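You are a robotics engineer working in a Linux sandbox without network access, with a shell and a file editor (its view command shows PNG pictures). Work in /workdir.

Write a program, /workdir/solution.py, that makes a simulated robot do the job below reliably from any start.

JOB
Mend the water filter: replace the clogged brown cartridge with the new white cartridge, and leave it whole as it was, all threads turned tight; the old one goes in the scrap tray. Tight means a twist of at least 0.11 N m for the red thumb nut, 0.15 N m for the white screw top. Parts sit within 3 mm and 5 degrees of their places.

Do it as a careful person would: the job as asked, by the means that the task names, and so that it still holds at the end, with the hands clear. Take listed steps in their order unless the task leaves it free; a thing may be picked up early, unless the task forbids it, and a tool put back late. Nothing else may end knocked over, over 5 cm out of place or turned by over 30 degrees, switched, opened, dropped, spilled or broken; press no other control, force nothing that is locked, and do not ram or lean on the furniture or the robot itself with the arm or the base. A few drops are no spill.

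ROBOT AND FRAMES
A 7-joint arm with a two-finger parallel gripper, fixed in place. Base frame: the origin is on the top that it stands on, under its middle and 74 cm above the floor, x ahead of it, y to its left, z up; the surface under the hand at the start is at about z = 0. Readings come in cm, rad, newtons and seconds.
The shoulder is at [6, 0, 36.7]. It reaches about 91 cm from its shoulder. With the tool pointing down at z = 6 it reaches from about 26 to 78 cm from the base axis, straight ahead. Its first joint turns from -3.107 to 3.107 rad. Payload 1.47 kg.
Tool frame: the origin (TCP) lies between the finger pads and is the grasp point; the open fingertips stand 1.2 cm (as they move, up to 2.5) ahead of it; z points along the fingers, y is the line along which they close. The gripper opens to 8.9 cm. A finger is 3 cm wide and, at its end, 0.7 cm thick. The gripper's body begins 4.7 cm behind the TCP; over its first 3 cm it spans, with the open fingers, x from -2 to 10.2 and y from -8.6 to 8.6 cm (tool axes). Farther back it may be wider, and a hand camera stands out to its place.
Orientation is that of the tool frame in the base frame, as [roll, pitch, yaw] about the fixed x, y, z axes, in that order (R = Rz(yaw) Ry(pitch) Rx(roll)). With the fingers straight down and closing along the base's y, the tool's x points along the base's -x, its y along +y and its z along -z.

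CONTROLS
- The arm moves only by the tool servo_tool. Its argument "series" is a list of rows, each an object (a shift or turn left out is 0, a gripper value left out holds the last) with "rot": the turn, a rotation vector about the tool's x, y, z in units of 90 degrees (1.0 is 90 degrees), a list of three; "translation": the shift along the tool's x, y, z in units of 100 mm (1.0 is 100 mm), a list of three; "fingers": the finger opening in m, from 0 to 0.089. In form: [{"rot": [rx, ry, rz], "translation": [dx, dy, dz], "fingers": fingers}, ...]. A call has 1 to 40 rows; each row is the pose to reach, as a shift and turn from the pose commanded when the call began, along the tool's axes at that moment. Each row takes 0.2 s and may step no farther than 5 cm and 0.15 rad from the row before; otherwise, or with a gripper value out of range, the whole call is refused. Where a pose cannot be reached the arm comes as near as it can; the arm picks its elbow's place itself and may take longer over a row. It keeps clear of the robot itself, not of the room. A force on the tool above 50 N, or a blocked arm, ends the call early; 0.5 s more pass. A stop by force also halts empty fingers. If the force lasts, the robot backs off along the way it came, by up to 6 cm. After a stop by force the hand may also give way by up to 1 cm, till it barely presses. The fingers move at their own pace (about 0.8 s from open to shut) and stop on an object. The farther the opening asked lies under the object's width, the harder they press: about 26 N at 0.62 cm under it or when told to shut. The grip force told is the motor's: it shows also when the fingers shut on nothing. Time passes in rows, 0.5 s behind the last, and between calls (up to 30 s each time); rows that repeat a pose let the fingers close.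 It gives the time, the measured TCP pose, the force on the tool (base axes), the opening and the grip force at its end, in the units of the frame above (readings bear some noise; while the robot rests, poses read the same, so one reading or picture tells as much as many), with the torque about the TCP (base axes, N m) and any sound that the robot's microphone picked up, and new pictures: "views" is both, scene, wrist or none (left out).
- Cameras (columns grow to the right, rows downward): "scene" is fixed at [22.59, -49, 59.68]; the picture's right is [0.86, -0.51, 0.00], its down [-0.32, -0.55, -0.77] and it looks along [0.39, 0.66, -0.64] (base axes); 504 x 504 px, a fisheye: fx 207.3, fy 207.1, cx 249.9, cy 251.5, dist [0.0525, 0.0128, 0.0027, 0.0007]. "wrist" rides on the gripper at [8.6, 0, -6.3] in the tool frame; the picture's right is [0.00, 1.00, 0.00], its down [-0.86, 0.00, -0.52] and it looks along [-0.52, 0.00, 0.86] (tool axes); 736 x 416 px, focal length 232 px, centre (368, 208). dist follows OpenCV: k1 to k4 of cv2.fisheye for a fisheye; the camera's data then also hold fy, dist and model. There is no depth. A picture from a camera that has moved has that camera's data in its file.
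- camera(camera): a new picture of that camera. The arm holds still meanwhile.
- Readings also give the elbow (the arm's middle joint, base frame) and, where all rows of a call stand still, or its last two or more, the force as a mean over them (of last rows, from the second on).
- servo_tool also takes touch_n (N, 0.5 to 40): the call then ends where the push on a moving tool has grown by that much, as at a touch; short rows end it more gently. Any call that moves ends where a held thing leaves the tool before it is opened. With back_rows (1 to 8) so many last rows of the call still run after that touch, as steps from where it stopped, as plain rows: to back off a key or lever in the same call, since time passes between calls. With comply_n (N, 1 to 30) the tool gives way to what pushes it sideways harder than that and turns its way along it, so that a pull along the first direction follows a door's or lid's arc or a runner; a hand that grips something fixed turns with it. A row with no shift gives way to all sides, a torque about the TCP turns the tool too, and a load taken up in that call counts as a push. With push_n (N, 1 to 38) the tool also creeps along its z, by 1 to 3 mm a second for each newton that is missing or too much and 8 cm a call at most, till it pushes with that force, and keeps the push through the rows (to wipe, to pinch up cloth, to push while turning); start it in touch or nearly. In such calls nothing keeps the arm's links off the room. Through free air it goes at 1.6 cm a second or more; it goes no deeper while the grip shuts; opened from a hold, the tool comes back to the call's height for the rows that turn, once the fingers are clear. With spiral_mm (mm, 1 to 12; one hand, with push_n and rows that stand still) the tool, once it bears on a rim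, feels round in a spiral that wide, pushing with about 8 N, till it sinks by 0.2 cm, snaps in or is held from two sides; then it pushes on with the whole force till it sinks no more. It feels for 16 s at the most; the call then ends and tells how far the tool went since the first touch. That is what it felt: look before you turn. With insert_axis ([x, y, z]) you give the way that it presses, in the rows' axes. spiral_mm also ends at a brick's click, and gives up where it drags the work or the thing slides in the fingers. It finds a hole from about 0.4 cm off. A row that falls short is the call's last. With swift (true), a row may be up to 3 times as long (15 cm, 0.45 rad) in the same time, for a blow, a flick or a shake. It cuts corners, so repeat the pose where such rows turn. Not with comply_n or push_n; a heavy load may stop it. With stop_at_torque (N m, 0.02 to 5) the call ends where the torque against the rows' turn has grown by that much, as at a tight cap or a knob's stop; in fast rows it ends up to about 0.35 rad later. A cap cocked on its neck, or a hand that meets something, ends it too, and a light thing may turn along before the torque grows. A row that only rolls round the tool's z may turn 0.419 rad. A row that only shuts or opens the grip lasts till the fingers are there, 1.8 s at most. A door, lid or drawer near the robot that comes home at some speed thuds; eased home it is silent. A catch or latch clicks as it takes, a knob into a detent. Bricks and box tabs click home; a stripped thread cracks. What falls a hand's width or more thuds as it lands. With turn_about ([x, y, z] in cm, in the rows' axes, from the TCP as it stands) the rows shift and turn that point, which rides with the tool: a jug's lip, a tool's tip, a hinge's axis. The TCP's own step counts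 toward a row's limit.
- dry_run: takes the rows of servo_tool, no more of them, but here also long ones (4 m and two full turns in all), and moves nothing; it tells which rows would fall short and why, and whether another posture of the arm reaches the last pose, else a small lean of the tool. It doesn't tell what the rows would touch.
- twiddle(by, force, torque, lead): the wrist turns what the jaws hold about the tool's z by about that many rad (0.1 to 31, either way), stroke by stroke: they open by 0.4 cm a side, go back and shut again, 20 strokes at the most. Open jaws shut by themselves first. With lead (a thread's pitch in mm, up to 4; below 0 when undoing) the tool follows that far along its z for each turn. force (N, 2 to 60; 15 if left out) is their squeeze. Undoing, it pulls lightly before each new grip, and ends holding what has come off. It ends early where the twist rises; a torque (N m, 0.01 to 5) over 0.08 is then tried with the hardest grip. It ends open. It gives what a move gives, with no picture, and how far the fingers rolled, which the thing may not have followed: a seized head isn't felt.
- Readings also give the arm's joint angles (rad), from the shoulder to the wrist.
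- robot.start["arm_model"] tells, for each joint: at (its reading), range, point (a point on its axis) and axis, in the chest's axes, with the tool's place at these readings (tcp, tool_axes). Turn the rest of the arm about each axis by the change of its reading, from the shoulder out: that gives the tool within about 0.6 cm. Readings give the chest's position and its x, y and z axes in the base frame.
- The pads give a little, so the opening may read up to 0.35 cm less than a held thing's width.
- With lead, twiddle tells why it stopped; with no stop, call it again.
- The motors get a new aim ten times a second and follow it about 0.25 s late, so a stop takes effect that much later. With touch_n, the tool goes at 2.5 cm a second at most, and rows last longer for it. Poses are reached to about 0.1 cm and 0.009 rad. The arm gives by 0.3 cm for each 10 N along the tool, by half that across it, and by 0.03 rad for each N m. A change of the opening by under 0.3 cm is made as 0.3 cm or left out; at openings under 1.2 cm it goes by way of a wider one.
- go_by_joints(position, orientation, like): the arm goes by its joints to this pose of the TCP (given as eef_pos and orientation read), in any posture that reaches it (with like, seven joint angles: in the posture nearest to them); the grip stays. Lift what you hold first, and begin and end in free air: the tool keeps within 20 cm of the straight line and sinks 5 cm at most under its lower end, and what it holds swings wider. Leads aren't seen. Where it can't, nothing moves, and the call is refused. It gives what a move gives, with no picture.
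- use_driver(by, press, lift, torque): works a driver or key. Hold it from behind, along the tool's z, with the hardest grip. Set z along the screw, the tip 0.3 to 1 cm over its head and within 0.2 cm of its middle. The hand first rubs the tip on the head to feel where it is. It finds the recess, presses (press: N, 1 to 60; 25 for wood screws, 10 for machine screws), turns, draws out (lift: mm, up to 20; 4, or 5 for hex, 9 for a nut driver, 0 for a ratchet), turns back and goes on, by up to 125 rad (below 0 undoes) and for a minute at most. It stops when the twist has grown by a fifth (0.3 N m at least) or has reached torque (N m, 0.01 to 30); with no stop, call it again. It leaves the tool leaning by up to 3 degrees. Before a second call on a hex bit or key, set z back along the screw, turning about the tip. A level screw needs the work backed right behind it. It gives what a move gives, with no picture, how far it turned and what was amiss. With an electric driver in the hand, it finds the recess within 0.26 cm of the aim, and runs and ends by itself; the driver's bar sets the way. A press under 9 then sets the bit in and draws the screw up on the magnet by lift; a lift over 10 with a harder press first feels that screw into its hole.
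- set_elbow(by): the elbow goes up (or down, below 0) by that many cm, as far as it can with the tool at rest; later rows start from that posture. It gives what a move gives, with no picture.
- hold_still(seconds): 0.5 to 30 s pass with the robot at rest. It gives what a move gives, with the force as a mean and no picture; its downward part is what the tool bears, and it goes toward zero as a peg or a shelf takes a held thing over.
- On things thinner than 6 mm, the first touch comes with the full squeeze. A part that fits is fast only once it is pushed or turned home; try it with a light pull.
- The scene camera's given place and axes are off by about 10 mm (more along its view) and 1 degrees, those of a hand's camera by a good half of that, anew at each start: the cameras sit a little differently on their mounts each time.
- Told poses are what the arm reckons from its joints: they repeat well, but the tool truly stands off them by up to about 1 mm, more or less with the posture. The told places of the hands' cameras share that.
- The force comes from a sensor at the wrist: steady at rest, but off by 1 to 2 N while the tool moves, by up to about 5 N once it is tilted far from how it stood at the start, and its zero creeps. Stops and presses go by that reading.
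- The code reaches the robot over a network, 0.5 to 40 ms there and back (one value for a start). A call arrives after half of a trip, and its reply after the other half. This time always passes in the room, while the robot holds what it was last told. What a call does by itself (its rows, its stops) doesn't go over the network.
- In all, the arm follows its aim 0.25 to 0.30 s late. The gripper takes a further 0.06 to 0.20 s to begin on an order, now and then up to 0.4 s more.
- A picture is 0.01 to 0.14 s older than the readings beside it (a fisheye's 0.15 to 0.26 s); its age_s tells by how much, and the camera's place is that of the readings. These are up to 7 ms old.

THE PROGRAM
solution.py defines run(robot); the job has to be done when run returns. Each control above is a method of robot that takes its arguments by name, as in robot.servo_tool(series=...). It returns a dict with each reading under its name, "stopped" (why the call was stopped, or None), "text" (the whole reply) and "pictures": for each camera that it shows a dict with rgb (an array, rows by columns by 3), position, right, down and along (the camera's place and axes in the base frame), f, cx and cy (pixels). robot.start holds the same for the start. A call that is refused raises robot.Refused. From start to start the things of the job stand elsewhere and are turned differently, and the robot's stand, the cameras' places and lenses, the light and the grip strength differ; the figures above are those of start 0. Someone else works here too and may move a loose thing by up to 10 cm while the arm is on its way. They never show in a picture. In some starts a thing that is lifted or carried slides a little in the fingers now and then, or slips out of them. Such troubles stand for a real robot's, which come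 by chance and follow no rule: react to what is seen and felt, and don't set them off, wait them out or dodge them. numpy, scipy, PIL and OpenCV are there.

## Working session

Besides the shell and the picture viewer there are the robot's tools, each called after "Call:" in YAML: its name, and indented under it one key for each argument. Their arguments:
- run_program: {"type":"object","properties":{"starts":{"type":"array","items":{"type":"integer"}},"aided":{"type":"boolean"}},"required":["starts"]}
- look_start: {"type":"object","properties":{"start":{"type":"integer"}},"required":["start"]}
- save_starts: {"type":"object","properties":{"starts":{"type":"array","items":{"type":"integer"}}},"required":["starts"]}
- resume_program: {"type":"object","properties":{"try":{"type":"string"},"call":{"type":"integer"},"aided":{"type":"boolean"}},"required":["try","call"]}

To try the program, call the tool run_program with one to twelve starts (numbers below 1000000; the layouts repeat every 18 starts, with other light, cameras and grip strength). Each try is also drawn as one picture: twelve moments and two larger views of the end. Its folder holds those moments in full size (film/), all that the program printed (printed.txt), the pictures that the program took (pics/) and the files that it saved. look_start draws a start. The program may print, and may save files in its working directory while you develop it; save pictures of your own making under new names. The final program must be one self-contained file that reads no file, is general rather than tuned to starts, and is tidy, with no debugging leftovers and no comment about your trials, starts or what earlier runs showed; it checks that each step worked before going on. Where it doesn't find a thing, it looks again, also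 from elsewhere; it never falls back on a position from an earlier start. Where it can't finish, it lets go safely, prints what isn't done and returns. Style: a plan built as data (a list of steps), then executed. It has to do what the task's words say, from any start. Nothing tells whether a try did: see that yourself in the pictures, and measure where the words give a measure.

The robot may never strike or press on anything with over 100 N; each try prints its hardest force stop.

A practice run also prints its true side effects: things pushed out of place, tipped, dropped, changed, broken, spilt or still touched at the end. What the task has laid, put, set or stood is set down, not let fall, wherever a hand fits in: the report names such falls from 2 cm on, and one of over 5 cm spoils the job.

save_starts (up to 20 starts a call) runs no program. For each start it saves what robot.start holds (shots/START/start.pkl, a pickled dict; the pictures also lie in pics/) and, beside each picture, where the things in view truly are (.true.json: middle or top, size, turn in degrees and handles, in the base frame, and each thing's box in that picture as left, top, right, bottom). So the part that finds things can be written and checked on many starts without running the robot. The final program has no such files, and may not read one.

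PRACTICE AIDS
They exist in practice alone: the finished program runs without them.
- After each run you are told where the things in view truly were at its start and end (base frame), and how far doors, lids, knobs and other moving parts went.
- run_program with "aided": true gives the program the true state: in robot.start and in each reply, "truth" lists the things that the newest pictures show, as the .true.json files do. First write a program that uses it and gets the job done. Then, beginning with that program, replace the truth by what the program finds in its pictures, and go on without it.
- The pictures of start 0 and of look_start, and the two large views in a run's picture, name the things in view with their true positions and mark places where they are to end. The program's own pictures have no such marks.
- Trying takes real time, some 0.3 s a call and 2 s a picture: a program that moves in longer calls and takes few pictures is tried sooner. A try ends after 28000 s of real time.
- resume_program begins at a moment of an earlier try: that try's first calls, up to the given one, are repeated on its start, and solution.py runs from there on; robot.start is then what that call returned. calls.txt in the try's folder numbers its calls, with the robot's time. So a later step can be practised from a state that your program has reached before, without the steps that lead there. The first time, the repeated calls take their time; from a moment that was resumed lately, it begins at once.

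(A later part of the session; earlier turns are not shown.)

Call:
run_program:
  starts: [0,1,2,3,4,5,6,9,12,13,14,17]
  aided: true

```text
start 0: the program ran to its end; ended at 39 s after 28 calls; force stops 0; side effects: none; picture: runs/012_start0/film.png
truly, at the start (base frame, cm): water filter base middle [25.7, -40.6, 8.3], turned -84.0 degrees; new white cartridge middle [22.5, -14.0, 2.8], turned -95.0 degrees; blue spacer middle [25.7, -40.6, 6.7], turned -84.0 degrees; carbon block middle [25.7, -40.6, 8.8], turned -84.0 degrees; pressure plate middle [25.7, -40.6, 10.8], turned -84.0 degrees; filter cover middle [25.7, -40.6, 8.9], turned -84.0 degrees; red thumb nut middle [25.7, -40.6, 12.3], turned -84.0 degrees; white screw top middle [25.7, -40.6, 16.4], turned -84.0 degrees; clogged brown cartridge middle [25.7, -40.6, 4.2], turned -84.0 degrees; filter scrap top [25.1, -65.1, 0.4], turned -119.0 degrees; scrap tray middle [25.1, -65.1, 1.5], turned -119.0 degrees; cartridge board middle [23.4, -14.8, 0.4], turned -90.0 degrees
truly, at the end (base frame, cm): water filter base middle [25.7, -40.6, 8.3], turned -84.0 degrees; new white cartridge middle [22.5, -14.0, 2.8], turned -95.0 degrees; carbon block middle [25.7, -40.6, 8.8], turned -84.0 degrees; pressure plate middle [25.7, -40.6, 10.8], turned -84.0 degrees; filter cover middle [25.7, -40.6, 8.9], turned -84.0 degrees; red thumb nut middle [25.7, -40.6, 12.3], turned -84.0 degrees; white screw top middle [25.7, -40.6, 16.4], turned -84.0 degrees; clogged brown cartridge middle [25.7, -40.6, 4.2], turned -84.0 degrees; filter scrap top [25.1, -65.1, 0.4], turned -119.0 degrees; water filter leaflet middle [49.3, -31.3, 13.3], turned -101.0 degrees; scrap tray middle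 [25.1, -65.1, 1.5], turned -119.0 degrees; cartridge board middle [23.4, -14.8, 0.4], turned -90.0 degrees
go [  1.4 -39.7  42. ] [-1.51 -0.59 -0.15  2.44 -0.12  0.89  0.1 ] [ 0.01 -0.   -0.01  0.   -0.01 -0.    0.01] 3.6 None
go [ -9.6 -32.4  42. ] [-1.71 -0.76 -0.24  2.53 -0.24  0.97  0.2 ] [ 0.01 -0.   -0.01  0.   -0.01  0.    0.  ] 5.6 None
go [  6.1 -50.   42. ] [-1.66 -0.17  0.18  2.07 -0.27  0.94  0.81] [ 0.06 -0.   -0.06 -0.   -0.02  0.    0.01] 8.7 None
refused it found no way there; nothing moved
refused it found no way there; nothing moved
no posture [ 19.97371012 -28.7926171   42.        ]
go [ 45.2 -31.   42. ] [-0.77 -0.17  0.01  2.07  0.31  0.95 -0.84] [ 0.01 -0.   -0.01 -0.   -0.    0.    0.  ] 12.9 None
refused it found no way there; nothing moved
go [41.1 -7.8 42. ] [ 0.21 -0.78 -0.32  2.52 -0.34  0.99  0.28] [-0.01 -0.    0.01  0.   -0.   -0.   -0.  ] 15.8 None
go [ 25.7 -40.6  27. ] [-1.2   0.01  0.08  2.2  -0.    0.93 -2.4 ] [ 0.13 -0.   -0.14 -0.    0.    0.   -0.  ] 20.3 None
go [ 25.7 -40.6  27. ] [-1.06  0.01 -0.06  2.2   0.    0.93 -0.8 ] [ 0.03  0.   -0.03 -0.    0.01 -0.   -0.01] 23.6 None
go [ 25.7 -40.6  27. ] [-1.02  0.01 -0.1   2.21  0.    0.93  0.8 ] [ 0.03 -0.   -0.03  0.   -0.    0.   -0.  ] 27.0 None
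go [ 25.7 -40.6  27. ] [-0.98  0.01 -0.14  2.21  0.    0.93  2.4 ] [ 0.03 -0.   -0.03  0.    0.    0.   -0.  ] 30.4 None
go [ 16.4 -36.9  26. ] [-1.53 -0.32  0.06  2.66  0.75  0.7   1.49] [ 0.04  0.   -0.04  0.   -0.01 -0.01  0.01] 32.9 None
go [ 31.3 -42.8  28. ] [-0.78  0.41 -0.19  1.63 -0.15  1.45  2.59] [ 0.  0. -0. -0. -0.  0.  0.] 35.7 None
go [ 25.7 -40.6  20.5] [-0.91  0.12 -0.21  2.28  0.04  0.74  2.37] [ 0.01  0.   -0.01 -0.   -0.    0.    0.  ] 38.0 None

start 1: the program ran to its end; ended at 36 s after 26 calls; force stops 0; side effects: none; picture: runs/012_start1/film.png
truly, at the start (base frame, cm): water filter base middle [18.2, 31.3, 8.3], turned 64.0 degrees; new white cartridge middle [25.6, 11.3, 2.8], turned 3.0 degrees; blue spacer middle [18.2, 31.3, 6.7], turned 64.0 degrees; carbon block middle [18.2, 31.3, 8.8], turned 64.0 degrees; pressure plate middle [18.2, 31.3, 10.8], turned 64.0 degrees; filter cover middle [18.2, 31.3, 8.9], turned 64.0 degrees; red thumb nut middle [18.2, 31.3, 12.3], turned 64.0 degrees; white screw top middle [18.2, 31.3, 16.4], turned 64.0 degrees; clogged brown cartridge middle [18.2, 31.3, 4.2], turned 64.0 degrees; filter scrap top [27.1, 52.3, 0.4], turned 84.0 degrees; water filter leaflet middle [-5.3, 50.3, 13.3], turned 95.0 degrees
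truly, at the end (base frame, cm): water filter base middle [18.2, 31.3, 8.3], turned 64.0 degrees; new white cartridge middle [25.6, 11.3, 2.8], turned 3.0 degrees; carbon block middle [18.2, 31.3, 8.8], turned 64.0 degrees; pressure plate middle [18.2, 31.3, 10.8], turned 64.0 degrees; filter cover middle [18.2, 31.3, 8.9], turned 64.0 degrees; red thumb nut middle [18.2, 31.3, 12.3], turned 64.0 degrees; white screw top middle [18.2, 31.3, 16.4], turned 64.0 degrees; clogged brown cartridge middle [18.2, 31.3, 4.2], turned 64.0 degrees; filter scrap top [27.1, 52.3, 0.4], turned 84.0 degrees; cartridge board middle [29.2, 12.8, 0.4], turned 87.0 degrees; scrap tray middle [27.1, 52.3, 1.5], turned 84.0 degrees; water filter leaflet middle [-5.3, 50.3, 13.3], turned 95.0 degrees
go [-6.7 37.9 42. ] [ 1.99 -0.58 -0.08  2.44 -0.06  0.88  0.05] [-0.05  0.    0.04 -0.    0.04  0.   -0.03] 3.6 None
refused it found no way there; nothing moved
no posture [-12.14459614  31.06200675  42.        ]
go [ 2.1 49.8 42. ] [ 1.54 -0.17  0.01  2.07  0.32  0.95 -0.84] [-0.03  0.    0.03 -0.    0.    0.   -0.  ] 6.1 None
go [17.6 29.8 42. ] [ 1.13 -0.9   0.05  2.61  0.06  1.03 -0.05] [-0.02 -0.    0.01  0.    0.02 -0.   -0.02] 8.5 None
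go [42.6 34.1 42. ] [ 0.96 -0.17 -0.11  2.07 -0.34  0.96  0.86] [-0.05  0.    0.05 -0.    0.02 -0.   -0.01] 11.0 None
go [40.4 10.6 42. ] [ 0.35 -0.73 -0.04  2.53 -0.04  0.94  0.03] [-0.01 -0.    0.01  0.    0.01 -0.   -0.01] 13.6 None
go [18.2 31.3 27. ] [ 1.05 -0.39  0.15  2.59  0.07  0.93  2.34] [-0.04  0.    0.04 -0.01  0.02  0.   -0.02] 17.7 None
go [18.2 31.3 27. ] [ 1.26 -0.39 -0.06  2.59 -0.03  0.93  0.82] [-0.05  0.    0.05  0.    0.02  0.   -0.02] 20.9 None
go [18.2 31.3 27. ] [ 1.05 -0.39  0.15  2.59  0.07  0.94 -0.86] [ 0.01 -0.   -0.01  0.   -0.01 -0.    0.01] 24.3 None
go [18.2 31.3 27. ] [ 1.32 -0.39 -0.12  2.59 -0.06  0.94 -2.35] [-0.02 -0.    0.01  0.    0.01 -0.   -0.01] 27.5 None
go [ 9.2 26.9 26. ] [ 1.84 -0.78 -0.06  2.95 -0.66  0.96 -1.42] [-0.03 -0.    0.03  0.    0.02 -0.01 -0.02] 30.1 None
go [23.6 34.  28. ] [ 0.98  0.04 -0.01  2.12  0.2   1.34 -2.7 ] [ 0.06  0.   -0.06 -0.    0.    0.    0.  ] 33.0 None
go [18.2 31.3 20.5] [ 1.13 -0.24  0.08  2.69  0.03  0.7  -2.42] [-0.    0.    0.01 -0.   -0.    0.   -0.  ] 35.2 None

start 2: the program ran to its end; ended at 39 s after 26 calls; force stops 0; side effects: none; picture: runs/012_start2/film.png
truly, at the start (base frame, cm): water filter base middle [34.0, -40.7, 8.3], turned -94.0 degrees; new white cartridge middle [24.0, -11.0, 2.6], turned 30.0 degrees; blue spacer middle [34.0, -40.7, 6.7], turned -94.0 degrees; carbon block middle [34.0, -40.7, 8.8], turned -94.0 degrees; pressure plate middle [34.0, -40.7, 10.8], turned -94.0 degrees; filter cover middle [34.0, -40.7, 8.9], turned -94.0 degrees; red thumb nut middle [34.0, -40.7, 12.3], turned -94.0 degrees; white screw top middle [34.0, -40.7, 16.4], turned -94.0 degrees; clogged brown cartridge middle [34.0, -40.7, 4.2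], turned -94.0 degrees; filter scrap top [21.4, -65.1, 0.4], turned -101.0 degrees; cartridge board middle [21.9, -16.3, 0.4], turned -91.0 degrees; scrap tray middle [21.4, -65.1, 1.5], turned -101.0 degrees
truly, at the end (base frame, cm): water filter base middle [34.0, -40.7, 8.3], turned -94.0 degrees; new white cartridge middle [24.0, -11.0, 2.6], turned 30.0 degrees; carbon block middle [34.0, -40.7, 8.8], turned -94.0 degrees; pressure plate middle [34.0, -40.7, 10.8], turned -94.0 degrees; filter cover middle [34.0, -40.7, 8.9], turned -94.0 degrees; red thumb nut middle [34.0, -40.7, 12.3], turned -94.0 degrees; white screw top middle [34.0, -40.7, 16.4], turned -94.0 degrees; clogged brown cartridge middle [34.0, -40.7, 4.2], turned -94.0 degrees; filter scrap top [21.4, -65.1, 0.4], turned -101.0 degrees; water filter leaflet middle [55.1, -29.0, 13.3], turned -93.0 degrees; scrap tray middle [21.4, -65.1, 1.5], turned -101.0 degrees; cartridge board middle [21.9, -16.3, 0.4], turned -91.0 degrees
go [ 11.7 -39.6  42. ] [-1.2  -0.59 -0.19  2.44 -0.16  0.89  0.13] [ 0. -0. -0.  0. -0. -0. -0.] 3.9 None
go [ -4.6 -34.4  42. ] [-1.92 -0.73  0.04  2.53  0.04  0.94 -0.03] [ 0.04 -0.   -0.03  0.   -0.03 -0.    0.02] 6.2 None
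go [ 13.6 -49.4  42. ] [-1.29 -0.17 -0.03  2.07 -0.32  0.95  0.84] [ 0.02 -0.   -0.02  0.   -0.01  0.    0.  ] 9.6 None
refused it found no way there; nothing moved
no posture [ 24.13156464 -26.36064552  42.        ]
go [ 49.4 -24.8  42. ] [-0.43 -0.17 -0.17  2.07  0.27  0.95 -0.81] [-0.05  0.    0.05 -0.    0.01  0.01 -0.  ] 14.0 None
go [41.9 -2.4 42. ] [-0.35 -0.75  0.22  2.53  0.23  0.96 -0.18] [ 0.01 -0.   -0.01  0.   -0.01 -0.    0.01] 16.3 None
go [ 34.  -40.7  27. ] [-1.12  0.14  0.16  2.04 -0.03  0.96 -2.38] [ 0.04 -0.   -0.05  0.    0.01 -0.   -0.01] 20.3 None
go [ 34.  -40.7  27. ] [-0.98  0.14  0.01  2.04 -0.    0.96 -0.8 ] [ 0.03 -0.   -0.03 -0.    0.01  0.   -0.  ] 23.6 None
go [ 34.  -40.7  27. ] [-0.85  0.14 -0.12  2.04  0.02  0.96  0.78] [ 0.03  0.   -0.03 -0.    0.    0.    0.  ] 27.0 None
go [ 34.  -40.7  27. ] [-0.72  0.14 -0.25  2.04  0.04  0.96  2.37] [ 0.03  0.   -0.03 -0.    0.    0.   -0.  ] 30.3 None
go [ 24.3 -38.5  26. ] [-1.33 -0.18  0.05  2.53  0.75  0.67  1.52] [ 0.05 -0.   -0.05  0.   -0.01 -0.01  0.01] 32.9 None
go [ 39.8 -42.   28. ] [-0.62  0.57 -0.25  1.4  -0.1   1.52  2.54] [ 0.02  0.01 -0.03 -0.01  0.01  0.01 -0.01] 35.7 None
go [ 34.  -40.7  20.5] [-0.71  0.25 -0.27  2.12  0.09  0.79  2.33] [ 0.01  0.   -0.01 -0.01  0.    0.01 -0.01] 38.1 None

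start 3: the program ran to its end; ended at 41 s after 28 calls; force stops 0; side effects: none; picture: runs/012_start3/film.png
truly, at the start (base frame, cm): water filter base middle [30.9, -38.9, 8.3], turned -83.0 degrees; new white cartridge middle [25.2, -11.4, 2.5], turned 170.0 degrees; carbon block middle [30.9, -38.9, 8.8], turned -83.0 degrees; pressure plate middle [30.9, -38.9, 10.8], turned -83.0 degrees; filter cover middle [30.9, -38.9, 8.9], turned -83.0 degrees; red thumb nut middle [30.9, -38.9, 12.3], turned -83.0 degrees; white screw top middle [30.9, -38.9, 16.4], turned -83.0 degrees; clogged brown cartridge middle [30.9, -38.9, 4.2], turned -83.0 degrees; filter scrap top [23.6, -64.3, 0.4], turned -62.0 degrees; water filter leaflet middle [53.4, -26.2, 13.3], turned -95.0 degrees; cartridge board middle [21.2, -17.1, 0.4], turned -96.0 degrees
truly, at the end (base frame, cm): water filter base middle [30.9, -38.9, 8.3], turned -83.0 degrees; new white cartridge middle [25.2, -11.4, 2.5], turned 170.0 degrees; carbon block middle [30.9, -38.9, 8.8], turned -83.0 degrees; pressure plate middle [30.9, -38.9, 10.8], turned -83.0 degrees; filter cover middle [30.9, -38.9, 8.9], turned -83.0 degrees; red thumb nut middle [30.9, -38.9, 12.3], turned -83.0 degrees; white screw top middle [30.9, -38.9, 16.4], turned -83.0 degrees; clogged brown cartridge middle [30.9, -38.9, 4.2], turned -83.0 degrees; filter scrap top [23.6, -64.3, 0.4], turned -62.0 degrees; water filter leaflet middle [53.4, -26.2, 13.3], turned -95.0 degrees; cartridge board middle [21.2, -17.1, 0.4], turned -96.0 degrees; scrap tray middle [23.6, -64.3, 1.5], turned -62.0 degrees
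go [ 35.5 -27.   42. ] [-0.44 -0.6  -0.25  2.43 -0.21  0.9   0.17] [ 0.01 -0.   -0.01  0.   -0.01 -0.    0.  ] 4.7 None
go [41.8 -3.6 42. ] [-0.07 -0.73 -0.02  2.53 -0.02  0.94  0.02] [ 0.01 -0.   -0.01  0.   -0.01 -0.    0.01] 6.9 None
go [ 48.6 -26.2  42. ] [-0.66 -0.17  0.01  2.07  0.31  0.95 -0.84] [ 0.04 -0.   -0.03  0.   -0.01 -0.    0.01] 10.3 None
refused it found no way there; nothing moved
refused it found no way there; nothing moved
no posture [ 23.24697566 -26.94923873  42.        ]
go [ 12.  -49.6  42. ] [-1.46 -0.17  0.09  2.07 -0.29  0.95  0.83] [ 0.06  0.   -0.06  0.   -0.01 -0.    0.01] 14.7 None
refused it found no way there; nothing moved
go [ -5.7 -34.1  42. ] [-2.33 -0.78  0.32  2.52  0.34  0.99 -0.28] [ 0.06  0.01 -0.05  0.01 -0.05 -0.02  0.03] 17.5 None
go [ 30.9 -38.9  27. ] [-0.9   0.04 -0.1   2.16  0.    0.94  2.4 ] [-0.12 -0.    0.12  0.   -0.01 -0.    0.  ] 22.0 None
go [ 30.9 -38.9  27. ] [-1.06  0.04  0.06  2.17 -0.    0.94  0.8 ] [ 0.04  0.   -0.04 -0.    0.    0.   -0.01] 25.4 None
go [ 30.9 -38.9  27. ] [-1.05  0.04  0.05  2.17 -0.    0.94 -0.8 ] [ 0.04  0.   -0.04 -0.   -0.    0.    0.  ] 28.8 None
go [ 30.9 -38.9  27. ] [-1.04  0.04  0.04  2.17 -0.    0.94 -2.4 ] [ 0.03  0.   -0.03 -0.   -0.   -0.    0.  ] 32.2 None
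go [ 32.6 -29.   26. ] [-0.6  -0.28 -0.06  2.62 -0.75  0.69 -1.49] [-0.01 -0.    0.01  0.01  0.   -0.01 -0.  ] 34.8 None
go [ 29.9 -44.8  28. ] [-1.34  0.45  0.2   1.57  0.14  1.46 -2.58] [ 0.01 -0.   -0.02  0.    0.01 -0.   -0.01] 37.6 None
go [ 30.9 -38.9  20.5] [-1.2   0.15  0.2   2.24 -0.04  0.75 -2.37] [ 0.01 -0.   -0.01  0.    0.   -0.   -0.  ] 40.0 None

start 4: the program ran to its end; ended at 38 s after 28 calls; force stops 0; side effects: none; picture: runs/012_start4/film.png
truly, at the start (base frame, cm): water filter base middle [30.2, -38.3, 8.3], turned -118.0 degrees; new white cartridge middle [19.0, -20.2, 2.6], turned -75.0 degrees; blue spacer middle [30.2, -38.3, 6.7], turned -118.0 degrees; carbon block middle [30.2, -38.3, 8.8], turned -118.0 degrees; pressure plate middle [30.2, -38.3, 10.8], turned -118.0 degrees; filter cover middle [30.2, -38.3, 8.9], turned -118.0 degrees; red thumb nut middle [30.2, -38.3, 12.3], turned -118.0 degrees; white screw top middle [30.2, -38.3, 16.4], turned -118.0 degrees; clogged brown cartridge middle [30.2, -38.3, 4.2], turned -118.0 degrees; filter scrap top [23.5, -63.4, 0.4], turned -65.0 degrees; water filter leaflet middle [55.2, -32.4, 13.3], turned -85.0 degrees; cartridge board middle [21.4, -15.0, 0.4], turned -93.0 degrees
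truly, at the end (base frame, cm): water filter base middle [30.2, -38.3, 8.3], turned -118.0 degrees; new white cartridge middle [19.0, -20.2, 2.6], turned -75.0 degrees; carbon block middle [30.2, -38.3, 8.8], turned -118.0 degrees; pressure plate middle [30.2, -38.3, 10.8], turned -118.0 degrees; filter cover middle [30.2, -38.3, 8.9], turned -118.0 degrees; red thumb nut middle [30.2, -38.3, 12.3], turned -118.0 degrees; white screw top middle [30.2, -38.3, 16.4], turned -118.0 degrees; clogged brown cartridge middle [30.2, -38.3, 4.2], turned -118.0 degrees; filter scrap top [23.5, -63.4, 0.4], turned -65.0 degrees; water filter leaflet middle [55.2, -32.4, 13.3], turned -85.0 degrees; cartridge board middle [21.4, -15.0, 0.4], turned -93.0 degrees; scrap tray middle [23.5, -63.4, 1.5], turned -65.0 degrees
go [ 44.4 -11.1  42. ] [-0.32 -0.58  0.04  2.44  0.03  0.88 -0.02] [ 0.01  0.   -0.01 -0.   -0.    0.    0.  ] 4.8 None
go [41.8 -3.8 42. ] [-0.21 -0.74  0.08  2.53  0.08  0.95 -0.07] [ 0.01 -0.   -0.    0.   -0.   -0.    0.  ] 6.5 None
go [ 48.4 -26.4  42. ] [-0.67 -0.17  0.01  2.07  0.31  0.95 -0.84] [-0.02  0.    0.01 -0.    0.    0.   -0.  ] 9.2 None
refused it found no way there; nothing moved
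refused it found no way there; nothing moved
no posture [ 23.09028389 -27.04526063  42.        ]
go [ 11.7 -49.7  42. ] [-1.52 -0.17  0.15  2.07 -0.28  0.94  0.82] [ 0.09  0.   -0.09 -0.   -0.02  0.01  0.02] 12.7 None
refused it found no way there; nothing moved
go [ -5.9 -34.   42. ] [-2.02 -0.74  0.09  2.53  0.09  0.95 -0.07] [ 0.05 -0.   -0.04  0.   -0.04 -0.    0.03] 15.3 None
go [ 30.2 -38.3  27. ] [-1.09  0.01  0.08  2.2  -0.    0.93  2.4 ] [-0.04 -0.    0.04  0.   -0.   -0.    0.  ] 19.7 None
go [ 30.2 -38.3  27. ] [-1.13  0.01  0.13  2.2  -0.    0.93  0.8 ] [ 0.04 -0.   -0.05 -0.    0.    0.   -0.  ] 23.1 None
go [ 30.2 -38.3  27. ] [-1.1   0.01  0.09  2.2  -0.    0.93 -0.8 ] [ 0.04  0.   -0.04 -0.    0.    0.   -0.  ] 26.4 None
go [ 30.2 -38.3  27. ] [-1.07  0.01  0.06  2.2  -0.    0.93 -2.4 ] [ 0.04  0.   -0.04 -0.    0.   -0.   -0.  ] 29.8 None
go [ 32.  -28.5  26. ] [-0.6  -0.31 -0.06  2.65 -0.75  0.7  -1.49] [-0.  0.  0. -0.  0.  0. -0.] 32.5 None
go [ 29.1 -44.2  28. ] [-1.34  0.42  0.19  1.62  0.14  1.45 -2.59] [ 0.03 -0.   -0.03 -0.    0.01  0.   -0.01] 35.3 None
go [ 30.2 -38.3  20.5] [-1.18  0.13  0.18  2.27 -0.03  0.74 -2.38] [ 0.01  0.   -0.01 -0.   -0.    0.01  0.  ] 37.7 None

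start 5: the program ran to its end; ended at 39 s after 28 calls; force stops 0; side effects: none; picture: runs/012_start5/film.png
truly, at the start (base frame, cm): water filter base middle [30.9, -39.5, 8.3], turned -88.0 degrees; new white cartridge middle [15.9, -12.2, 2.7], turned -8.0 degrees; carbon block middle [30.9, -39.5, 8.8], turned -88.0 degrees; pressure plate middle [30.9, -39.5, 10.8], turned -88.0 degrees; filter cover middle [30.9, -39.5, 8.9], turned -88.0 degrees; red thumb nut middle [30.9, -39.5, 12.3], turned -88.0 degrees; white screw top middle [30.9, -39.5, 16.4], turned -88.0 degrees; clogged brown cartridge middle [30.9, -39.5, 4.2], turned -88.0 degrees; filter scrap top [21.1, -61.1, 0.4], turned -87.0 degrees; water filter leaflet middle [52.5, -38.2, 13.3], turned -95.0 degrees; cartridge board middle [21.0, -16.5, 0.4], turned -83.0 degrees
truly, at the end (base frame, cm): water filter base middle [30.9, -39.5, 8.3], turned -88.0 degrees; new white cartridge middle [15.9, -12.2, 2.7], turned -8.0 degrees; carbon block middle [30.9, -39.5, 8.8], turned -88.0 degrees; pressure plate middle [30.9, -39.5, 10.8], turned -88.0 degrees; filter cover middle [30.9, -39.5, 8.9], turned -88.0 degrees; red thumb nut middle [30.9, -39.5, 12.3], turned -88.0 degrees; white screw top middle [30.9, -39.5, 16.4], turned -88.0 degrees; clogged brown cartridge middle [30.9, -39.5, 4.2], turned -88.0 degrees; filter scrap top [21.1, -61.1, 0.4], turned -87.0 degrees; water filter leaflet middle [52.5, -38.2, 13.3], turned -95.0 degrees; scrap tray middle [21.1, -61.1, 1.5], turned -87.0 degrees; cartridge board middle [21.0, -16.5, 0.4], turned -83.0 degrees
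go [ 23.4 -36.   42. ] [-0.88 -0.59 -0.2   2.44 -0.17  0.89  0.13] [ 0.03 -0.   -0.02 -0.01 -0.02  0.01  0.01] 4.2 None
go [ -5.9 -34.   42. ] [-1.86 -0.74 -0.04  2.53 -0.04  0.94  0.03] [ 0.04  0.   -0.03 -0.   -0.03  0.01  0.03] 6.7 None
go [ 11.6 -49.7  42. ] [-1.33 -0.17 -0.03  2.07 -0.32  0.95  0.85] [ 0.02  0.   -0.03 -0.   -0.    0.01 -0.  ] 9.8 None
refused it found no way there; nothing moved
refused it found no way there; nothing moved
no posture [ 23.07002921 -27.07434912  42.        ]
go [ 48.4 -26.5  42. ] [-0.47 -0.17 -0.18  2.07  0.27  0.94 -0.81] [-0.06  0.    0.06 -0.    0.01  0.   -0.01] 13.9 None
refused it found no way there; nothing moved
go [41.8 -3.9 42. ] [ 0.01 -0.74 -0.09  2.53 -0.09  0.95  0.08] [-0.01  0.    0.01 -0.    0.01 -0.   -0.01] 16.6 None
go [ 30.9 -39.5  27. ] [-0.9   0.06 -0.11  2.15  0.01  0.94 -2.41] [ 0.12  0.   -0.12 -0.    0.01  0.   -0.  ] 20.9 None
go [ 30.9 -39.5  27. ] [-0.73  0.06 -0.28  2.15  0.02  0.94 -0.82] [ 0.01  0.   -0.01  0.    0.   -0.    0.  ] 24.2 None
go [ 30.9 -39.5  27. ] [-0.67  0.06 -0.34  2.15  0.02  0.94  0.78] [ 0.01 -0.   -0.01  0.    0.   -0.    0.  ] 27.4 None
go [ 30.9 -39.5  27. ] [-1.02  0.06  0.01  2.15 -0.    0.94  2.4 ] [ 0.16  0.   -0.16  0.    0.01 -0.   -0.  ] 30.7 None
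go [ 21.3 -36.9  26. ] [-1.4  -0.27  0.05  2.61  0.75  0.69  1.5 ] [ 0.04 -0.   -0.04  0.   -0.01 -0.01  0.01] 33.2 None
go [ 36.7 -41.1  28. ] [-0.67  0.47 -0.21  1.55 -0.13  1.47  2.57] [-0.02 -0.    0.02  0.   -0.01 -0.    0.01] 35.8 None
go [ 30.9 -39.5  20.5] [-0.81  0.17 -0.2   2.22  0.05  0.76  2.36] [ 0.01  0.   -0.01 -0.   -0.    0.    0.01] 38.1 None

start 6: the program ran to its end; ended at 42 s after 27 calls; force stops 0; side effects: none; picture: runs/012_start6/film.png
truly, at the start (base frame, cm): water filter base middle [32.5, 31.3, 8.3], turned 124.0 degrees; new white cartridge middle [32.4, 6.4, 2.8], turned 16.0 degrees; carbon block middle [32.5, 31.3, 8.8], turned 124.0 degrees; pressure plate middle [32.5, 31.3, 10.8], turned 124.0 degrees; filter cover middle [32.5, 31.3, 8.9], turned 124.0 degrees; red thumb nut middle [32.5, 31.3, 12.3], turned 124.0 degrees; white screw top middle [32.5, 31.3, 16.4], turned 124.0 degrees; clogged brown cartridge middle [32.5, 31.3, 4.2], turned 124.0 degrees; filter scrap top [27.9, 59.4, 0.4], turned 108.0 degrees; scrap tray middle [27.9, 59.4, 1.5], turned 108.0 degrees; water filter leaflet middle [0.1, 43.5, 13.3], turned 110.0 degrees; cartridge board middle [27.9, 9.2, 0.4], turned 98.0 degrees
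truly, at the end (base frame, cm): water filter base middle [32.5, 31.3, 8.3], turned 124.0 degrees; new white cartridge middle [32.4, 6.4, 2.8], turned 16.0 degrees; carbon block middle [32.5, 31.3, 8.8], turned 124.0 degrees; pressure plate middle [32.5, 31.3, 10.8], turned 124.0 degrees; filter cover middle [32.5, 31.3, 8.9], turned 124.0 degrees; red thumb nut middle [32.5, 31.3, 12.3], turned 124.0 degrees; white screw top middle [32.5, 31.3, 16.4], turned 124.0 degrees; clogged brown cartridge middle [32.5, 31.3, 4.2], turned 124.0 degrees; filter scrap top [27.9, 59.4, 0.4], turned 108.0 degrees; cartridge board middle [27.9, 9.2, 0.4], turned 98.0 degrees; scrap tray middle [27.9, 59.4, 1.5], turned 108.0 degrees; water filter leaflet middle [0.1, 43.5, 13.3], turned 110.0 degrees
go [29.  32.7 42. ] [ 0.59 -0.61  0.3   2.43  0.26  0.91 -0.2 ] [-0.02 -0.    0.01 -0.    0.01  0.   -0.01] 4.4 None
go [-1.1 35.3 42. ] [ 1.72 -0.73  0.04  2.53  0.04  0.94 -0.03] [-0.03 -0.01  0.02  0.01  0.02 -0.   -0.01] 7.1 None
go [18.5 48.4 42. ] [ 1.21 -0.17  0.01  2.07  0.31  0.95 -0.84] [-0.02  0.    0.02 -0.    0.01  0.01 -0.  ] 10.3 None
go [26.7 24.4 42. ] [ 0.81 -0.9   0.04  2.61  0.05  1.03 -0.04] [ 0.01 -0.   -0.01  0.   -0.01 -0.    0.  ] 13.6 None
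go [51.7 20.3 42. ] [ 0.24 -0.17  0.25  2.07 -0.25  0.94  0.8 ] [ 0.03  0.   -0.03 -0.   -0.01 -0.    0.  ] 16.1 None
go [42.  -1.1 42. ] [ 0.16 -0.74 -0.15  2.53 -0.16  0.95  0.13] [-0.01  0.    0.01 -0.    0.01  0.   -0.01] 19.1 None
go [32.5 31.3 27. ] [ 0.88 -0.13 -0.01  2.35  0.    0.92  2.4 ] [-0.05  0.01  0.05 -0.    0.01  0.   -0.01] 24.0 None
go [32.5 31.3 27. ] [ 0.92 -0.13 -0.05  2.35 -0.01  0.92  0.81] [-0.04  0.    0.04 -0.    0.   -0.   -0.  ] 27.3 None
go [32.5 31.3 27. ] [ 0.98 -0.13 -0.11  2.35 -0.02  0.91 -0.79] [-0.04  0.    0.04 -0.    0.    0.   -0.  ] 30.6 None
go [32.5 31.3 27. ] [ 1.04 -0.13 -0.17  2.35 -0.03  0.91 -2.38] [-0.03  0.    0.04  0.    0.   -0.   -0.  ] 33.9 None
go [22.6 30.  26. ] [ 0.99 -0.5   0.29  2.79 -0.52  0.67 -1.62] [ 0.02 -0.   -0.02  0.   -0.02  0.    0.01] 36.4 None
go [38.5 32.1 28. ] [ 0.57  0.27  0.12  1.82  0.18  1.4  -2.64] [ 0.02 -0.   -0.02  0.    0.    0.   -0.  ] 39.1 None
go [32.5 31.3 20.5] [ 0.71 -0.    0.16  2.43  0.    0.71 -2.4 ] [-0. -0.  0.  0.  0. -0. -0.] 41.4 None

start 9: the program ran to its end; ended at 36 s after 26 calls; force stops 0; side effects: none; picture: runs/012_start9/film.png
truly, at the start (base frame, cm): water filter base middle [17.2, 34.9, 8.3], turned 38.0 degrees; new white cartridge middle [25.7, 11.2, 2.8], turned -125.0 degrees; carbon block middle [17.2, 34.9, 8.8], turned 38.0 degrees; pressure plate middle [17.2, 34.9, 10.8], turned 38.0 degrees; filter cover middle [17.2, 34.9, 8.9], turned 38.0 degrees; red thumb nut middle [17.2, 34.9, 12.3], turned 38.0 degrees; white screw top middle [17.2, 34.9, 16.4], turned 38.0 degrees; clogged brown cartridge middle [17.2, 34.9, 4.2], turned 38.0 degrees; filter scrap top [25.4, 64.3, 0.4], turned 93.0 degrees; water filter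 leaflet middle [-6.3, 48.3, 13.3], turned 89.0 degrees
truly, at the end (base frame, cm): water filter base middle [17.2, 34.9, 8.3], turned 38.0 degrees; new white cartridge middle [25.7, 11.2, 2.8], turned -125.0 degrees; carbon block middle [17.2, 34.9, 8.8], turned 38.0 degrees; pressure plate middle [17.2, 34.9, 10.8], turned 38.0 degrees; filter cover middle [17.2, 34.9, 8.9], turned 38.0 degrees; red thumb nut middle [17.2, 34.9, 12.3], turned 38.0 degrees; white screw top middle [17.2, 34.9, 16.4], turned 38.0 degrees; clogged brown cartridge middle [17.2, 34.9, 4.2], turned 38.0 degrees; filter scrap top [25.4, 64.3, 0.4], turned 93.0 degrees; water filter leaflet middle [-6.3, 48.3, 13.3], turned 89.0 degrees; cartridge board middle [28.8, 14.0, 0.4], turned 100.0 degrees; scrap tray middle [25.4, 64.3, 1.5], turned 93.0 degrees
go [ 1.3 39.7 42. ] [ 1.78 -0.58 -0.08  2.44 -0.07  0.88  0.05] [-0.05  0.    0.04  0.    0.03 -0.   -0.02] 3.8 None
refused it found no way there; nothing moved
no posture [-14.01685873  29.9377577   42.        ]
go [-0.9 49.5 42. ] [ 1.6  -0.17  0.01  2.07  0.32  0.95 -0.84] [-0.04  0.    0.04 -0.    0.01  0.01 -0.  ] 6.3 None
go [15.8 30.5 42. ] [ 1.18 -0.9   0.05  2.61  0.06  1.03 -0.06] [-0. -0.  0.  0.  0. -0. -0.] 8.7 None
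go [40.5 36.2 42. ] [ 1.02 -0.17 -0.11  2.07 -0.34  0.96  0.86] [-0.04  0.    0.04 -0.    0.   -0.    0.  ] 11.2 None
go [39.7 12.7 42. ] [ 0.41 -0.74 -0.04  2.53 -0.04  0.94  0.03] [-0.01 -0.    0.01  0.    0.01  0.   -0.01] 13.8 None
go [17.2 34.9 27. ] [ 1.16 -0.27  0.09  2.5   0.03  0.92  2.37] [-0.07 -0.    0.07  0.    0.02 -0.   -0.02] 17.9 None
go [17.2 34.9 27. ] [ 1.3  -0.27 -0.04  2.5  -0.01  0.92  0.81] [-0.05  0.    0.05  0.    0.02 -0.   -0.01] 21.2 None
go [17.2 34.9 27. ] [ 1.45 -0.28 -0.19  2.5  -0.06  0.92 -0.75] [-0.05  0.    0.05  0.    0.02 -0.   -0.01] 24.5 None
go [17.2 34.9 27. ] [ 1.16 -0.27  0.09  2.5   0.03  0.92 -2.43] [-0.01 -0.    0.01  0.    0.01 -0.   -0.01] 27.9 None
go [ 8.5 29.9 26. ] [ 1.81 -0.65 -0.05  2.88 -0.69  0.86 -1.44] [-0.03 -0.    0.03  0.    0.02 -0.01 -0.01] 30.4 None
go [22.4 37.9 28. ] [ 1.01  0.13  0.05  2.    0.2   1.36 -2.68] [ 0.07 -0.   -0.08 -0.    0.01  0.   -0.01] 33.3 None
go [17.2 34.9 20.5] [ 1.18 -0.14  0.08  2.58  0.02  0.7  -2.41] [-0.01 -0.    0.01 -0.    0.    0.    0.  ] 35.6 None

start 12: the program ran to its end; ended at 38 s after 28 calls; force stops 0; side effects: none; picture: runs/012_start12/film.png
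truly, at the start (base frame, cm): water filter base middle [15.7, 36.5, 8.3], turned 64.0 degrees; new white cartridge middle [28.5, 11.0, 2.8], turned 134.0 degrees; carbon block middle [15.7, 36.5, 8.8], turned 64.0 degrees; pressure plate middle [15.7, 36.5, 10.8], turned 64.0 degrees; filter cover middle [15.7, 36.5, 8.9], turned 64.0 degrees; red thumb nut middle [15.7, 36.5, 12.3], turned 64.0 degrees; white screw top middle [15.7, 36.5, 16.4], turned 64.0 degrees; clogged brown cartridge middle [15.7, 36.5, 4.2], turned 64.0 degrees; filter scrap top [30.5, 59.5, 0.4], turned 91.0 degrees; water filter leaflet middle [-7.3, 57.3, 13.3], turned 101.0 degrees; scrap tray middle [30.5, 59.5, 1.5], turned 91.0 degrees
truly, at the end (base frame, cm): water filter base middle [15.7, 36.5, 8.3], turned 64.0 degrees; new white cartridge middle [28.5, 11.0, 2.8], turned 134.0 degrees; carbon block middle [15.7, 36.5, 8.8], turned 64.0 degrees; pressure plate middle [15.7, 36.5, 10.8], turned 64.0 degrees; filter cover middle [15.7, 36.5, 8.9], turned 64.0 degrees; red thumb nut middle [15.7, 36.5, 12.3], turned 64.0 degrees; white screw top middle [15.7, 36.5, 16.4], turned 64.0 degrees; clogged brown cartridge middle [15.7, 36.5, 4.2], turned 64.0 degrees; filter scrap top [30.5, 59.5, 0.4], turned 91.0 degrees; cartridge board middle [27.8, 15.5, 0.4], turned 86.0 degrees; water filter leaflet middle [-7.3, 57.3, 13.3], turned 101.0 degrees; scrap tray middle [30.5, 59.5, 1.5], turned 91.0 degrees
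go [12.5 39.5 42. ] [ 1.08 -0.6   0.26  2.43  0.23  0.9  -0.18] [-0.03 -0.    0.03 -0.    0.03  0.   -0.02] 3.9 None
refused it found no way there; nothing moved
refused it found no way there; nothing moved
refused it found no way there; nothing moved
no posture [-15.50887798  28.87556485  42.        ]
go [-3.5 49.1 42. ] [ 1.41 -0.17  0.24  2.06  0.36  0.97 -0.88] [-0.07 -0.    0.07 -0.01  0.01  0.01 -0.01] 6.6 None
go [14.2 30.9 42. ] [ 1.01 -0.92  0.22  2.61  0.26  1.06 -0.22] [-0.02 -0.    0.01  0.    0.02  0.   -0.02] 9.0 None
go [38.6 37.9 42. ] [ 0.99 -0.17 -0.03  2.07 -0.32  0.95  0.85] [-0.05 -0.    0.05 -0.    0.01  0.   -0.01] 12.0 None
go [39.  14.4 42. ] [ 0.36 -0.73  0.04  2.53  0.04  0.94 -0.03] [-0.01 -0.    0.01  0.    0.    0.   -0.  ] 14.5 None
go [15.7 36.5 27. ] [ 1.39 -0.23 -0.07  2.46 -0.02  0.92  2.42] [-0.06 -0.    0.06  0.    0.02 -0.   -0.01] 18.9 None
go [15.7 36.5 27. ] [ 1.5  -0.24 -0.18  2.46 -0.05  0.92  0.84] [-0.06  0.    0.06  0.    0.02 -0.   -0.02] 22.2 None
go [15.7 36.5 27. ] [ 1.62 -0.25 -0.3   2.46 -0.09  0.92 -0.73] [-0.06  0.    0.06  0.    0.02 -0.   -0.02] 25.6 None
go [15.7 36.5 27. ] [ 1.31 -0.23  0.    2.46  0.    0.92 -2.4 ] [-0.01 -0.    0.01  0.    0.01 -0.   -0.01] 29.0 None
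go [ 7.3 31.1 26. ] [ 1.84 -0.6  -0.05  2.86 -0.7   0.83 -1.45] [-0.03  0.    0.03  0.    0.02 -0.01 -0.01] 31.7 None
go [20.8 39.7 28. ] [ 1.04  0.17  0.06  1.96  0.2   1.37 -2.67] [ 0.04  0.   -0.04 -0.01  0.01  0.   -0.01] 34.6 None
go [15.7 36.5 20.5] [ 1.2  -0.1   0.12  2.55  0.02  0.7  -2.41] [-0.01 -0.    0.01  0.    0.   -0.   -0.01] 37.0 None

start 13: the program ran to its end; ended at 35 s after 26 calls; force stops 0; side effects: none; picture: runs/012_start13/film.png
truly, at the start (base frame, cm): water filter base middle [30.0, -47.7, 8.3], turned 70.0 degrees; new white cartridge middle [30.7, -71.0, 2.8], turned -103.0 degrees; blue spacer middle [30.0, -47.7, 6.7], turned 70.0 degrees; carbon block middle [30.0, -47.7, 8.8], turned 70.0 degrees; pressure plate middle [30.0, -47.7, 10.8], turned 70.0 degrees; filter cover middle [30.0, -47.7, 8.9], turned 70.0 degrees; red thumb nut middle [30.0, -47.7, 12.3], turned 70.0 degrees; white screw top middle [30.0, -47.7, 16.4], turned 70.0 degrees; clogged brown cartridge middle [30.0, -47.7, 4.2], turned 70.0 degrees; filter scrap top [29.9, -19.2, 0.4], turned 111.0 degrees; water filter leaflet middle [0.5, -55.8, 13.3], turned 92.0 degrees
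truly, at the end (base frame, cm): water filter base middle [30.0, -47.7, 8.3], turned 70.0 degrees; new white cartridge middle [30.7, -71.0, 2.8], turned -103.0 degrees; carbon block middle [30.0, -47.7, 8.8], turned 70.0 degrees; pressure plate middle [30.0, -47.7, 10.8], turned 70.0 degrees; filter cover middle [30.0, -47.7, 8.9], turned 70.0 degrees; red thumb nut middle [30.0, -47.7, 12.3], turned 70.0 degrees; white screw top middle [30.0, -47.7, 16.4], turned 70.0 degrees; clogged brown cartridge middle [30.0, -47.7, 4.2], turned 70.0 degrees; filter scrap top [29.9, -19.2, 0.4], turned 111.0 degrees; cartridge board middle [32.9, -67.3, 0.4], turned 109.0 degrees; water filter leaflet middle [0.5, -55.8, 13.3], turned 92.0 degrees; scrap tray middle [29.9, -19.2, 1.5], turned 111.0 degrees
go [ -5.8 -38.2  42. ] [-1.71 -0.58 -0.13  2.44 -0.11  0.89  0.09] [ 0.04 -0.   -0.03 -0.   -0.03  0.    0.03] 3.4 None
go [ -9.1 -32.6  42. ] [-1.76 -0.75 -0.19  2.53 -0.19  0.96  0.16] [ 0.01 -0.01 -0.01  0.01 -0.   -0.    0.  ] 5.1 None
go [  6.8 -50.   42. ] [-1.34 -0.17 -0.11  2.07 -0.34  0.96  0.86] [ 0.    0.    0.   -0.   -0.   -0.    0.01] 7.5 None
refused it found no way there; nothing moved
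no posture [ 20.39015459 -28.57953343  42.        ]
go [ 45.7 -30.4  42. ] [-0.49 -0.17 -0.24  2.07  0.26  0.94 -0.8 ] [ 0.   -0.   -0.    0.    0.   -0.01 -0.  ] 10.9 None
go [41.3 -7.3 42. ] [-0.38 -0.74  0.14  2.53  0.14  0.95 -0.11] [-0.01 -0.01  0.    0.01  0.01 -0.   -0.01] 13.1 None
go [ 30.  -47.7  27. ] [-0.94  0.27 -0.18  1.87  0.06  1.   -2.44] [ 0.04  0.   -0.04 -0.    0.02  0.   -0.01] 17.2 None
go [ 30.  -47.7  27. ] [-0.73  0.29 -0.41  1.87  0.14  1.01 -0.89] [ 0.  0. -0. -0.  0.  0. -0.] 20.4 None
go [ 30.  -47.7  27. ] [-0.94  0.27 -0.18  1.87  0.06  1.    0.76] [ 0.03  0.   -0.03 -0.    0.01  0.   -0.  ] 23.8 None
go [ 30.  -47.7  27. ] [-0.74  0.29 -0.4   1.87  0.13  1.01  2.31] [ 0.03  0.   -0.03  0.    0.01  0.   -0.01] 27.0 None
go [ 20.7 -44.1  26. ] [-1.43 -0.05  0.05  2.4   0.74  0.65  1.56] [ 0.24 -0.   -0.23  0.01 -0.01 -0.01  0.01] 29.3 None
go [ 35.6 -49.8  28. ] [-0.95  0.73  0.01  1.11 -0.22  1.64  2.59] [-0.01 -0.01  0.02  0.01 -0.01 -0.01  0.01] 32.3 None
go [ 30.  -47.7  20.5] [-1.19  0.36  0.09  1.95 -0.04  0.84  2.43] [ 0.03  0.   -0.03 -0.    0.01 -0.   -0.01] 34.7 None

start 14: the program ran to its end; ended at 41 s after 27 calls; force stops 0; side effects: none; picture: runs/012_start14/film.png
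truly, at the start (base frame, cm): water filter base middle [26.5, 34.4, 8.3], turned 81.0 degrees; new white cartridge middle [32.8, 18.4, 2.8], turned 158.0 degrees; carbon block middle [26.5, 34.4, 8.8], turned 81.0 degrees; pressure plate middle [26.5, 34.4, 10.8], turned 81.0 degrees; filter cover middle [26.5, 34.4, 8.9], turned 81.0 degrees; red thumb nut middle [26.5, 34.4, 12.3], turned 81.0 degrees; white screw top middle [26.5, 34.4, 16.4], turned 81.0 degrees; clogged brown cartridge middle [26.5, 34.4, 4.2], turned 81.0 degrees; filter scrap top [25.6, 58.0, 0.4], turned 78.0 degrees; cartridge board middle [28.5, 15.7, 0.4], turned 90.0 degrees
truly, at the end (base frame, cm): water filter base middle [26.5, 34.4, 8.3], turned 81.0 degrees; new white cartridge middle [32.8, 18.4, 2.8], turned 158.0 degrees; carbon block middle [26.5, 34.4, 8.8], turned 81.0 degrees; pressure plate middle [26.5, 34.4, 10.8], turned 81.0 degrees; filter cover middle [26.5, 34.4, 8.9], turned 81.0 degrees; red thumb nut middle [26.5, 34.4, 12.3], turned 81.0 degrees; white screw top middle [26.5, 34.4, 16.4], turned 81.0 degrees; clogged brown cartridge middle [26.5, 34.4, 4.2], turned 81.0 degrees; filter scrap top [25.6, 58.0, 0.4], turned 78.0 degrees; cartridge board middle [28.5, 15.7, 0.4], turned 90.0 degrees; scrap tray middle [25.6, 58.0, 1.5], turned 78.0 degrees; water filter leaflet middle [-7.7, 49.5, 13.3], turned 103.0 degrees
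go [32.1 30.3 42. ] [ 0.82 -0.58  0.04  2.44  0.03  0.88 -0.02] [-0.   -0.    0.    0.   -0.01 -0.    0.  ] 4.8 None
go [41.7  4.8 42. ] [ 0.39 -0.75 -0.2   2.53 -0.21  0.96  0.17] [-0.01 -0.    0.    0.    0.01 -0.   -0.  ] 7.0 None
go [47.7 27.5 42. ] [ 0.4  -0.18  0.25  2.07 -0.25  0.94  0.8 ] [ 0. -0. -0.  0. -0.  0.  0.] 10.1 None
go [22.4 27.5 42. ] [ 0.86 -0.9   0.12  2.61  0.15  1.03 -0.13] [ 0. -0. -0.  0.  0. -0.  0.] 13.5 None
go [10.4 49.8 42. ] [ 1.34 -0.17  0.04  2.07  0.32  0.95 -0.85] [-0.08  0.    0.08 -0.    0.01  0.01 -0.01] 15.9 None
go [-6.8 33.7 42. ] [ 1.88 -0.73  0.04  2.53  0.04  0.94 -0.03] [-0.04 -0.    0.03 -0.    0.03  0.   -0.02] 18.4 None
go [26.5 34.4 27. ] [ 1.06 -0.16 -0.03  2.38 -0.01  0.91 -2.4 ] [ 0.02  0.   -0.02  0.    0.   -0.   -0.  ] 22.6 None
go [26.5 34.4 27. ] [ 0.96 -0.16  0.07  2.39  0.02  0.91 -0.81] [-0.02  0.    0.02 -0.    0.01  0.   -0.  ] 25.9 None
go [26.5 34.4 27. ] [ 0.81 -0.16  0.22  2.39  0.04  0.91  0.76] [-0.02  0.    0.02 -0.    0.    0.   -0.  ] 29.3 None
go [26.5 34.4 27. ] [ 1.06 -0.16 -0.03  2.39 -0.01  0.91  2.41] [-0.08 -0.    0.08  0.    0.02 -0.   -0.01] 32.7 None
go [28.5 24.6 26. ] [ 0.54 -0.51  0.06  2.8   0.73  0.78  1.46] [-0.01  0.    0.01 -0.    0.01  0.   -0.01] 35.4 None
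go [25.3 40.3 28. ] [ 1.32  0.24 -0.1   1.86 -0.19  1.39  2.65] [-0.02  0.01  0.02 -0.01 -0.    0.01  0.  ] 38.3 None
go [26.5 34.4 20.5] [ 1.19 -0.03 -0.16  2.47 -0.01  0.71  2.41] [-0.02  0.    0.02 -0.   -0.    0.    0.  ] 40.7 None

start 17: the program ran to its end; ended at 39 s after 28 calls; force stops 0; side effects: none; picture: runs/012_start17/film.png
truly, at the start (base frame, cm): water filter base middle [35.7, -35.1, 8.3], turned 41.0 degrees; new white cartridge middle [33.2, -55.4, 2.8], turned 132.0 degrees; blue spacer middle [35.7, -35.1, 6.7], turned 41.0 degrees; carbon block middle [35.7, -35.1, 8.8], turned 41.0 degrees; pressure plate middle [35.7, -35.1, 10.8], turned 41.0 degrees; filter cover middle [35.7, -35.1, 8.9], turned 41.0 degrees; red thumb nut middle [35.7, -35.1, 12.3], turned 41.0 degrees; white screw top middle [35.7, -35.1, 16.4], turned 41.0 degrees; clogged brown cartridge middle [35.7, -35.1, 4.2], turned 41.0 degrees; filter scrap top [33.4, -15.0, 0.4], turned 93.0 degrees; water filter leaflet middle [6.2, -37.2, 13.3], turned 92.0 degrees; cartridge board middle [35.2, -60.0, 0.4], turned 87.0 degrees
truly, at the end (base frame, cm): water filter base middle [35.7, -35.1, 8.3], turned 41.0 degrees; new white cartridge middle [33.2, -55.4, 2.8], turned 132.0 degrees; carbon block middle [35.7, -35.1, 8.8], turned 41.0 degrees; pressure plate middle [35.7, -35.1, 10.8], turned 41.0 degrees; filter cover middle [35.7, -35.1, 8.9], turned 41.0 degrees; red thumb nut middle [35.7, -35.1, 12.3], turned 41.0 degrees; white screw top middle [35.7, -35.1, 16.4], turned 41.0 degrees; clogged brown cartridge middle [35.7, -35.1, 4.2], turned 41.0 degrees; filter scrap top [33.4, -15.0, 0.4], turned 93.0 degrees; scrap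 tray middle [33.4, -15.0, 1.5], turned 93.0 degrees; water filter leaflet middle [6.2, -37.2, 13.3], turned 92.0 degrees; cartridge board middle [35.2, -60.0, 0.4], turned 87.0 degrees
go [ 15.3 -38.9  42. ] [-1.11 -0.59 -0.19  2.44 -0.16  0.89  0.13] [ 0.04 -0.01 -0.03  0.   -0.03  0.    0.02] 4.0 None
refused it found no way there; nothing moved
go [ -1.1 -35.3  42. ] [-2.19 -0.78  0.32  2.52  0.34  0.99 -0.28] [ 0.07  0.01 -0.05  0.   -0.05 -0.01  0.04] 6.9 None
go [ 18.5 -48.4  42. ] [-1.53 -0.18  0.28  2.07 -0.25  0.94  0.79] [ 0.04  0.   -0.04  0.   -0.01 -0.    0.01] 9.7 None
refused it found no way there; nothing moved
no posture [ 26.66763857 -24.43202414  42.        ]
go [ 51.7 -20.3  42. ] [-0.65 -0.17  0.13  2.07  0.34  0.96 -0.86] [-0.   -0.    0.01  0.01  0.   -0.01  0.  ] 13.3 None
refused it found no way there; nothing moved
go [42.   1.1 42. ] [ 0.08 -0.74 -0.04  2.53 -0.04  0.94  0.03] [-0. -0.  0.  0.  0.  0. -0.] 15.9 None
go [ 35.7 -35.1  27. ] [-0.78  0.03 -0.09  2.17  0.    0.93 -2.4 ] [ 0.11  0.   -0.11 -0.    0.    0.    0.  ] 20.2 None
go [ 35.7 -35.1  27. ] [-0.64  0.03 -0.23  2.17  0.01  0.93 -0.81] [ 0.01  0.   -0.01 -0.01  0.    0.01 -0.  ] 23.5 None
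go [ 35.7 -35.1  27. ] [-0.6   0.03 -0.27  2.17  0.01  0.93  0.79] [ 0.01  0.   -0.01 -0.    0.01  0.   -0.01] 26.9 None
go [ 35.7 -35.1  27. ] [-0.56  0.04 -0.31  2.17  0.01  0.93  2.39] [ 0.01 -0.   -0.01  0.    0.   -0.    0.  ] 30.2 None
go [ 25.8 -33.8  26. ] [-1.26 -0.29  0.05  2.63  0.75  0.7   1.49] [ 0.04 -0.   -0.04  0.   -0.01 -0.    0.01] 32.8 None
go [ 41.7 -35.9  28. ] [-0.53  0.44 -0.2   1.59 -0.14  1.46  2.58] [ 0.02  0.   -0.03  0.    0.01 -0.   -0.  ] 35.5 None
go [ 35.7 -35.1  20.5] [-0.63  0.15 -0.24  2.25  0.05  0.75  2.36] [ 0.    0.   -0.01 -0.    0.    0.01 -0.  ] 37.9 None
```

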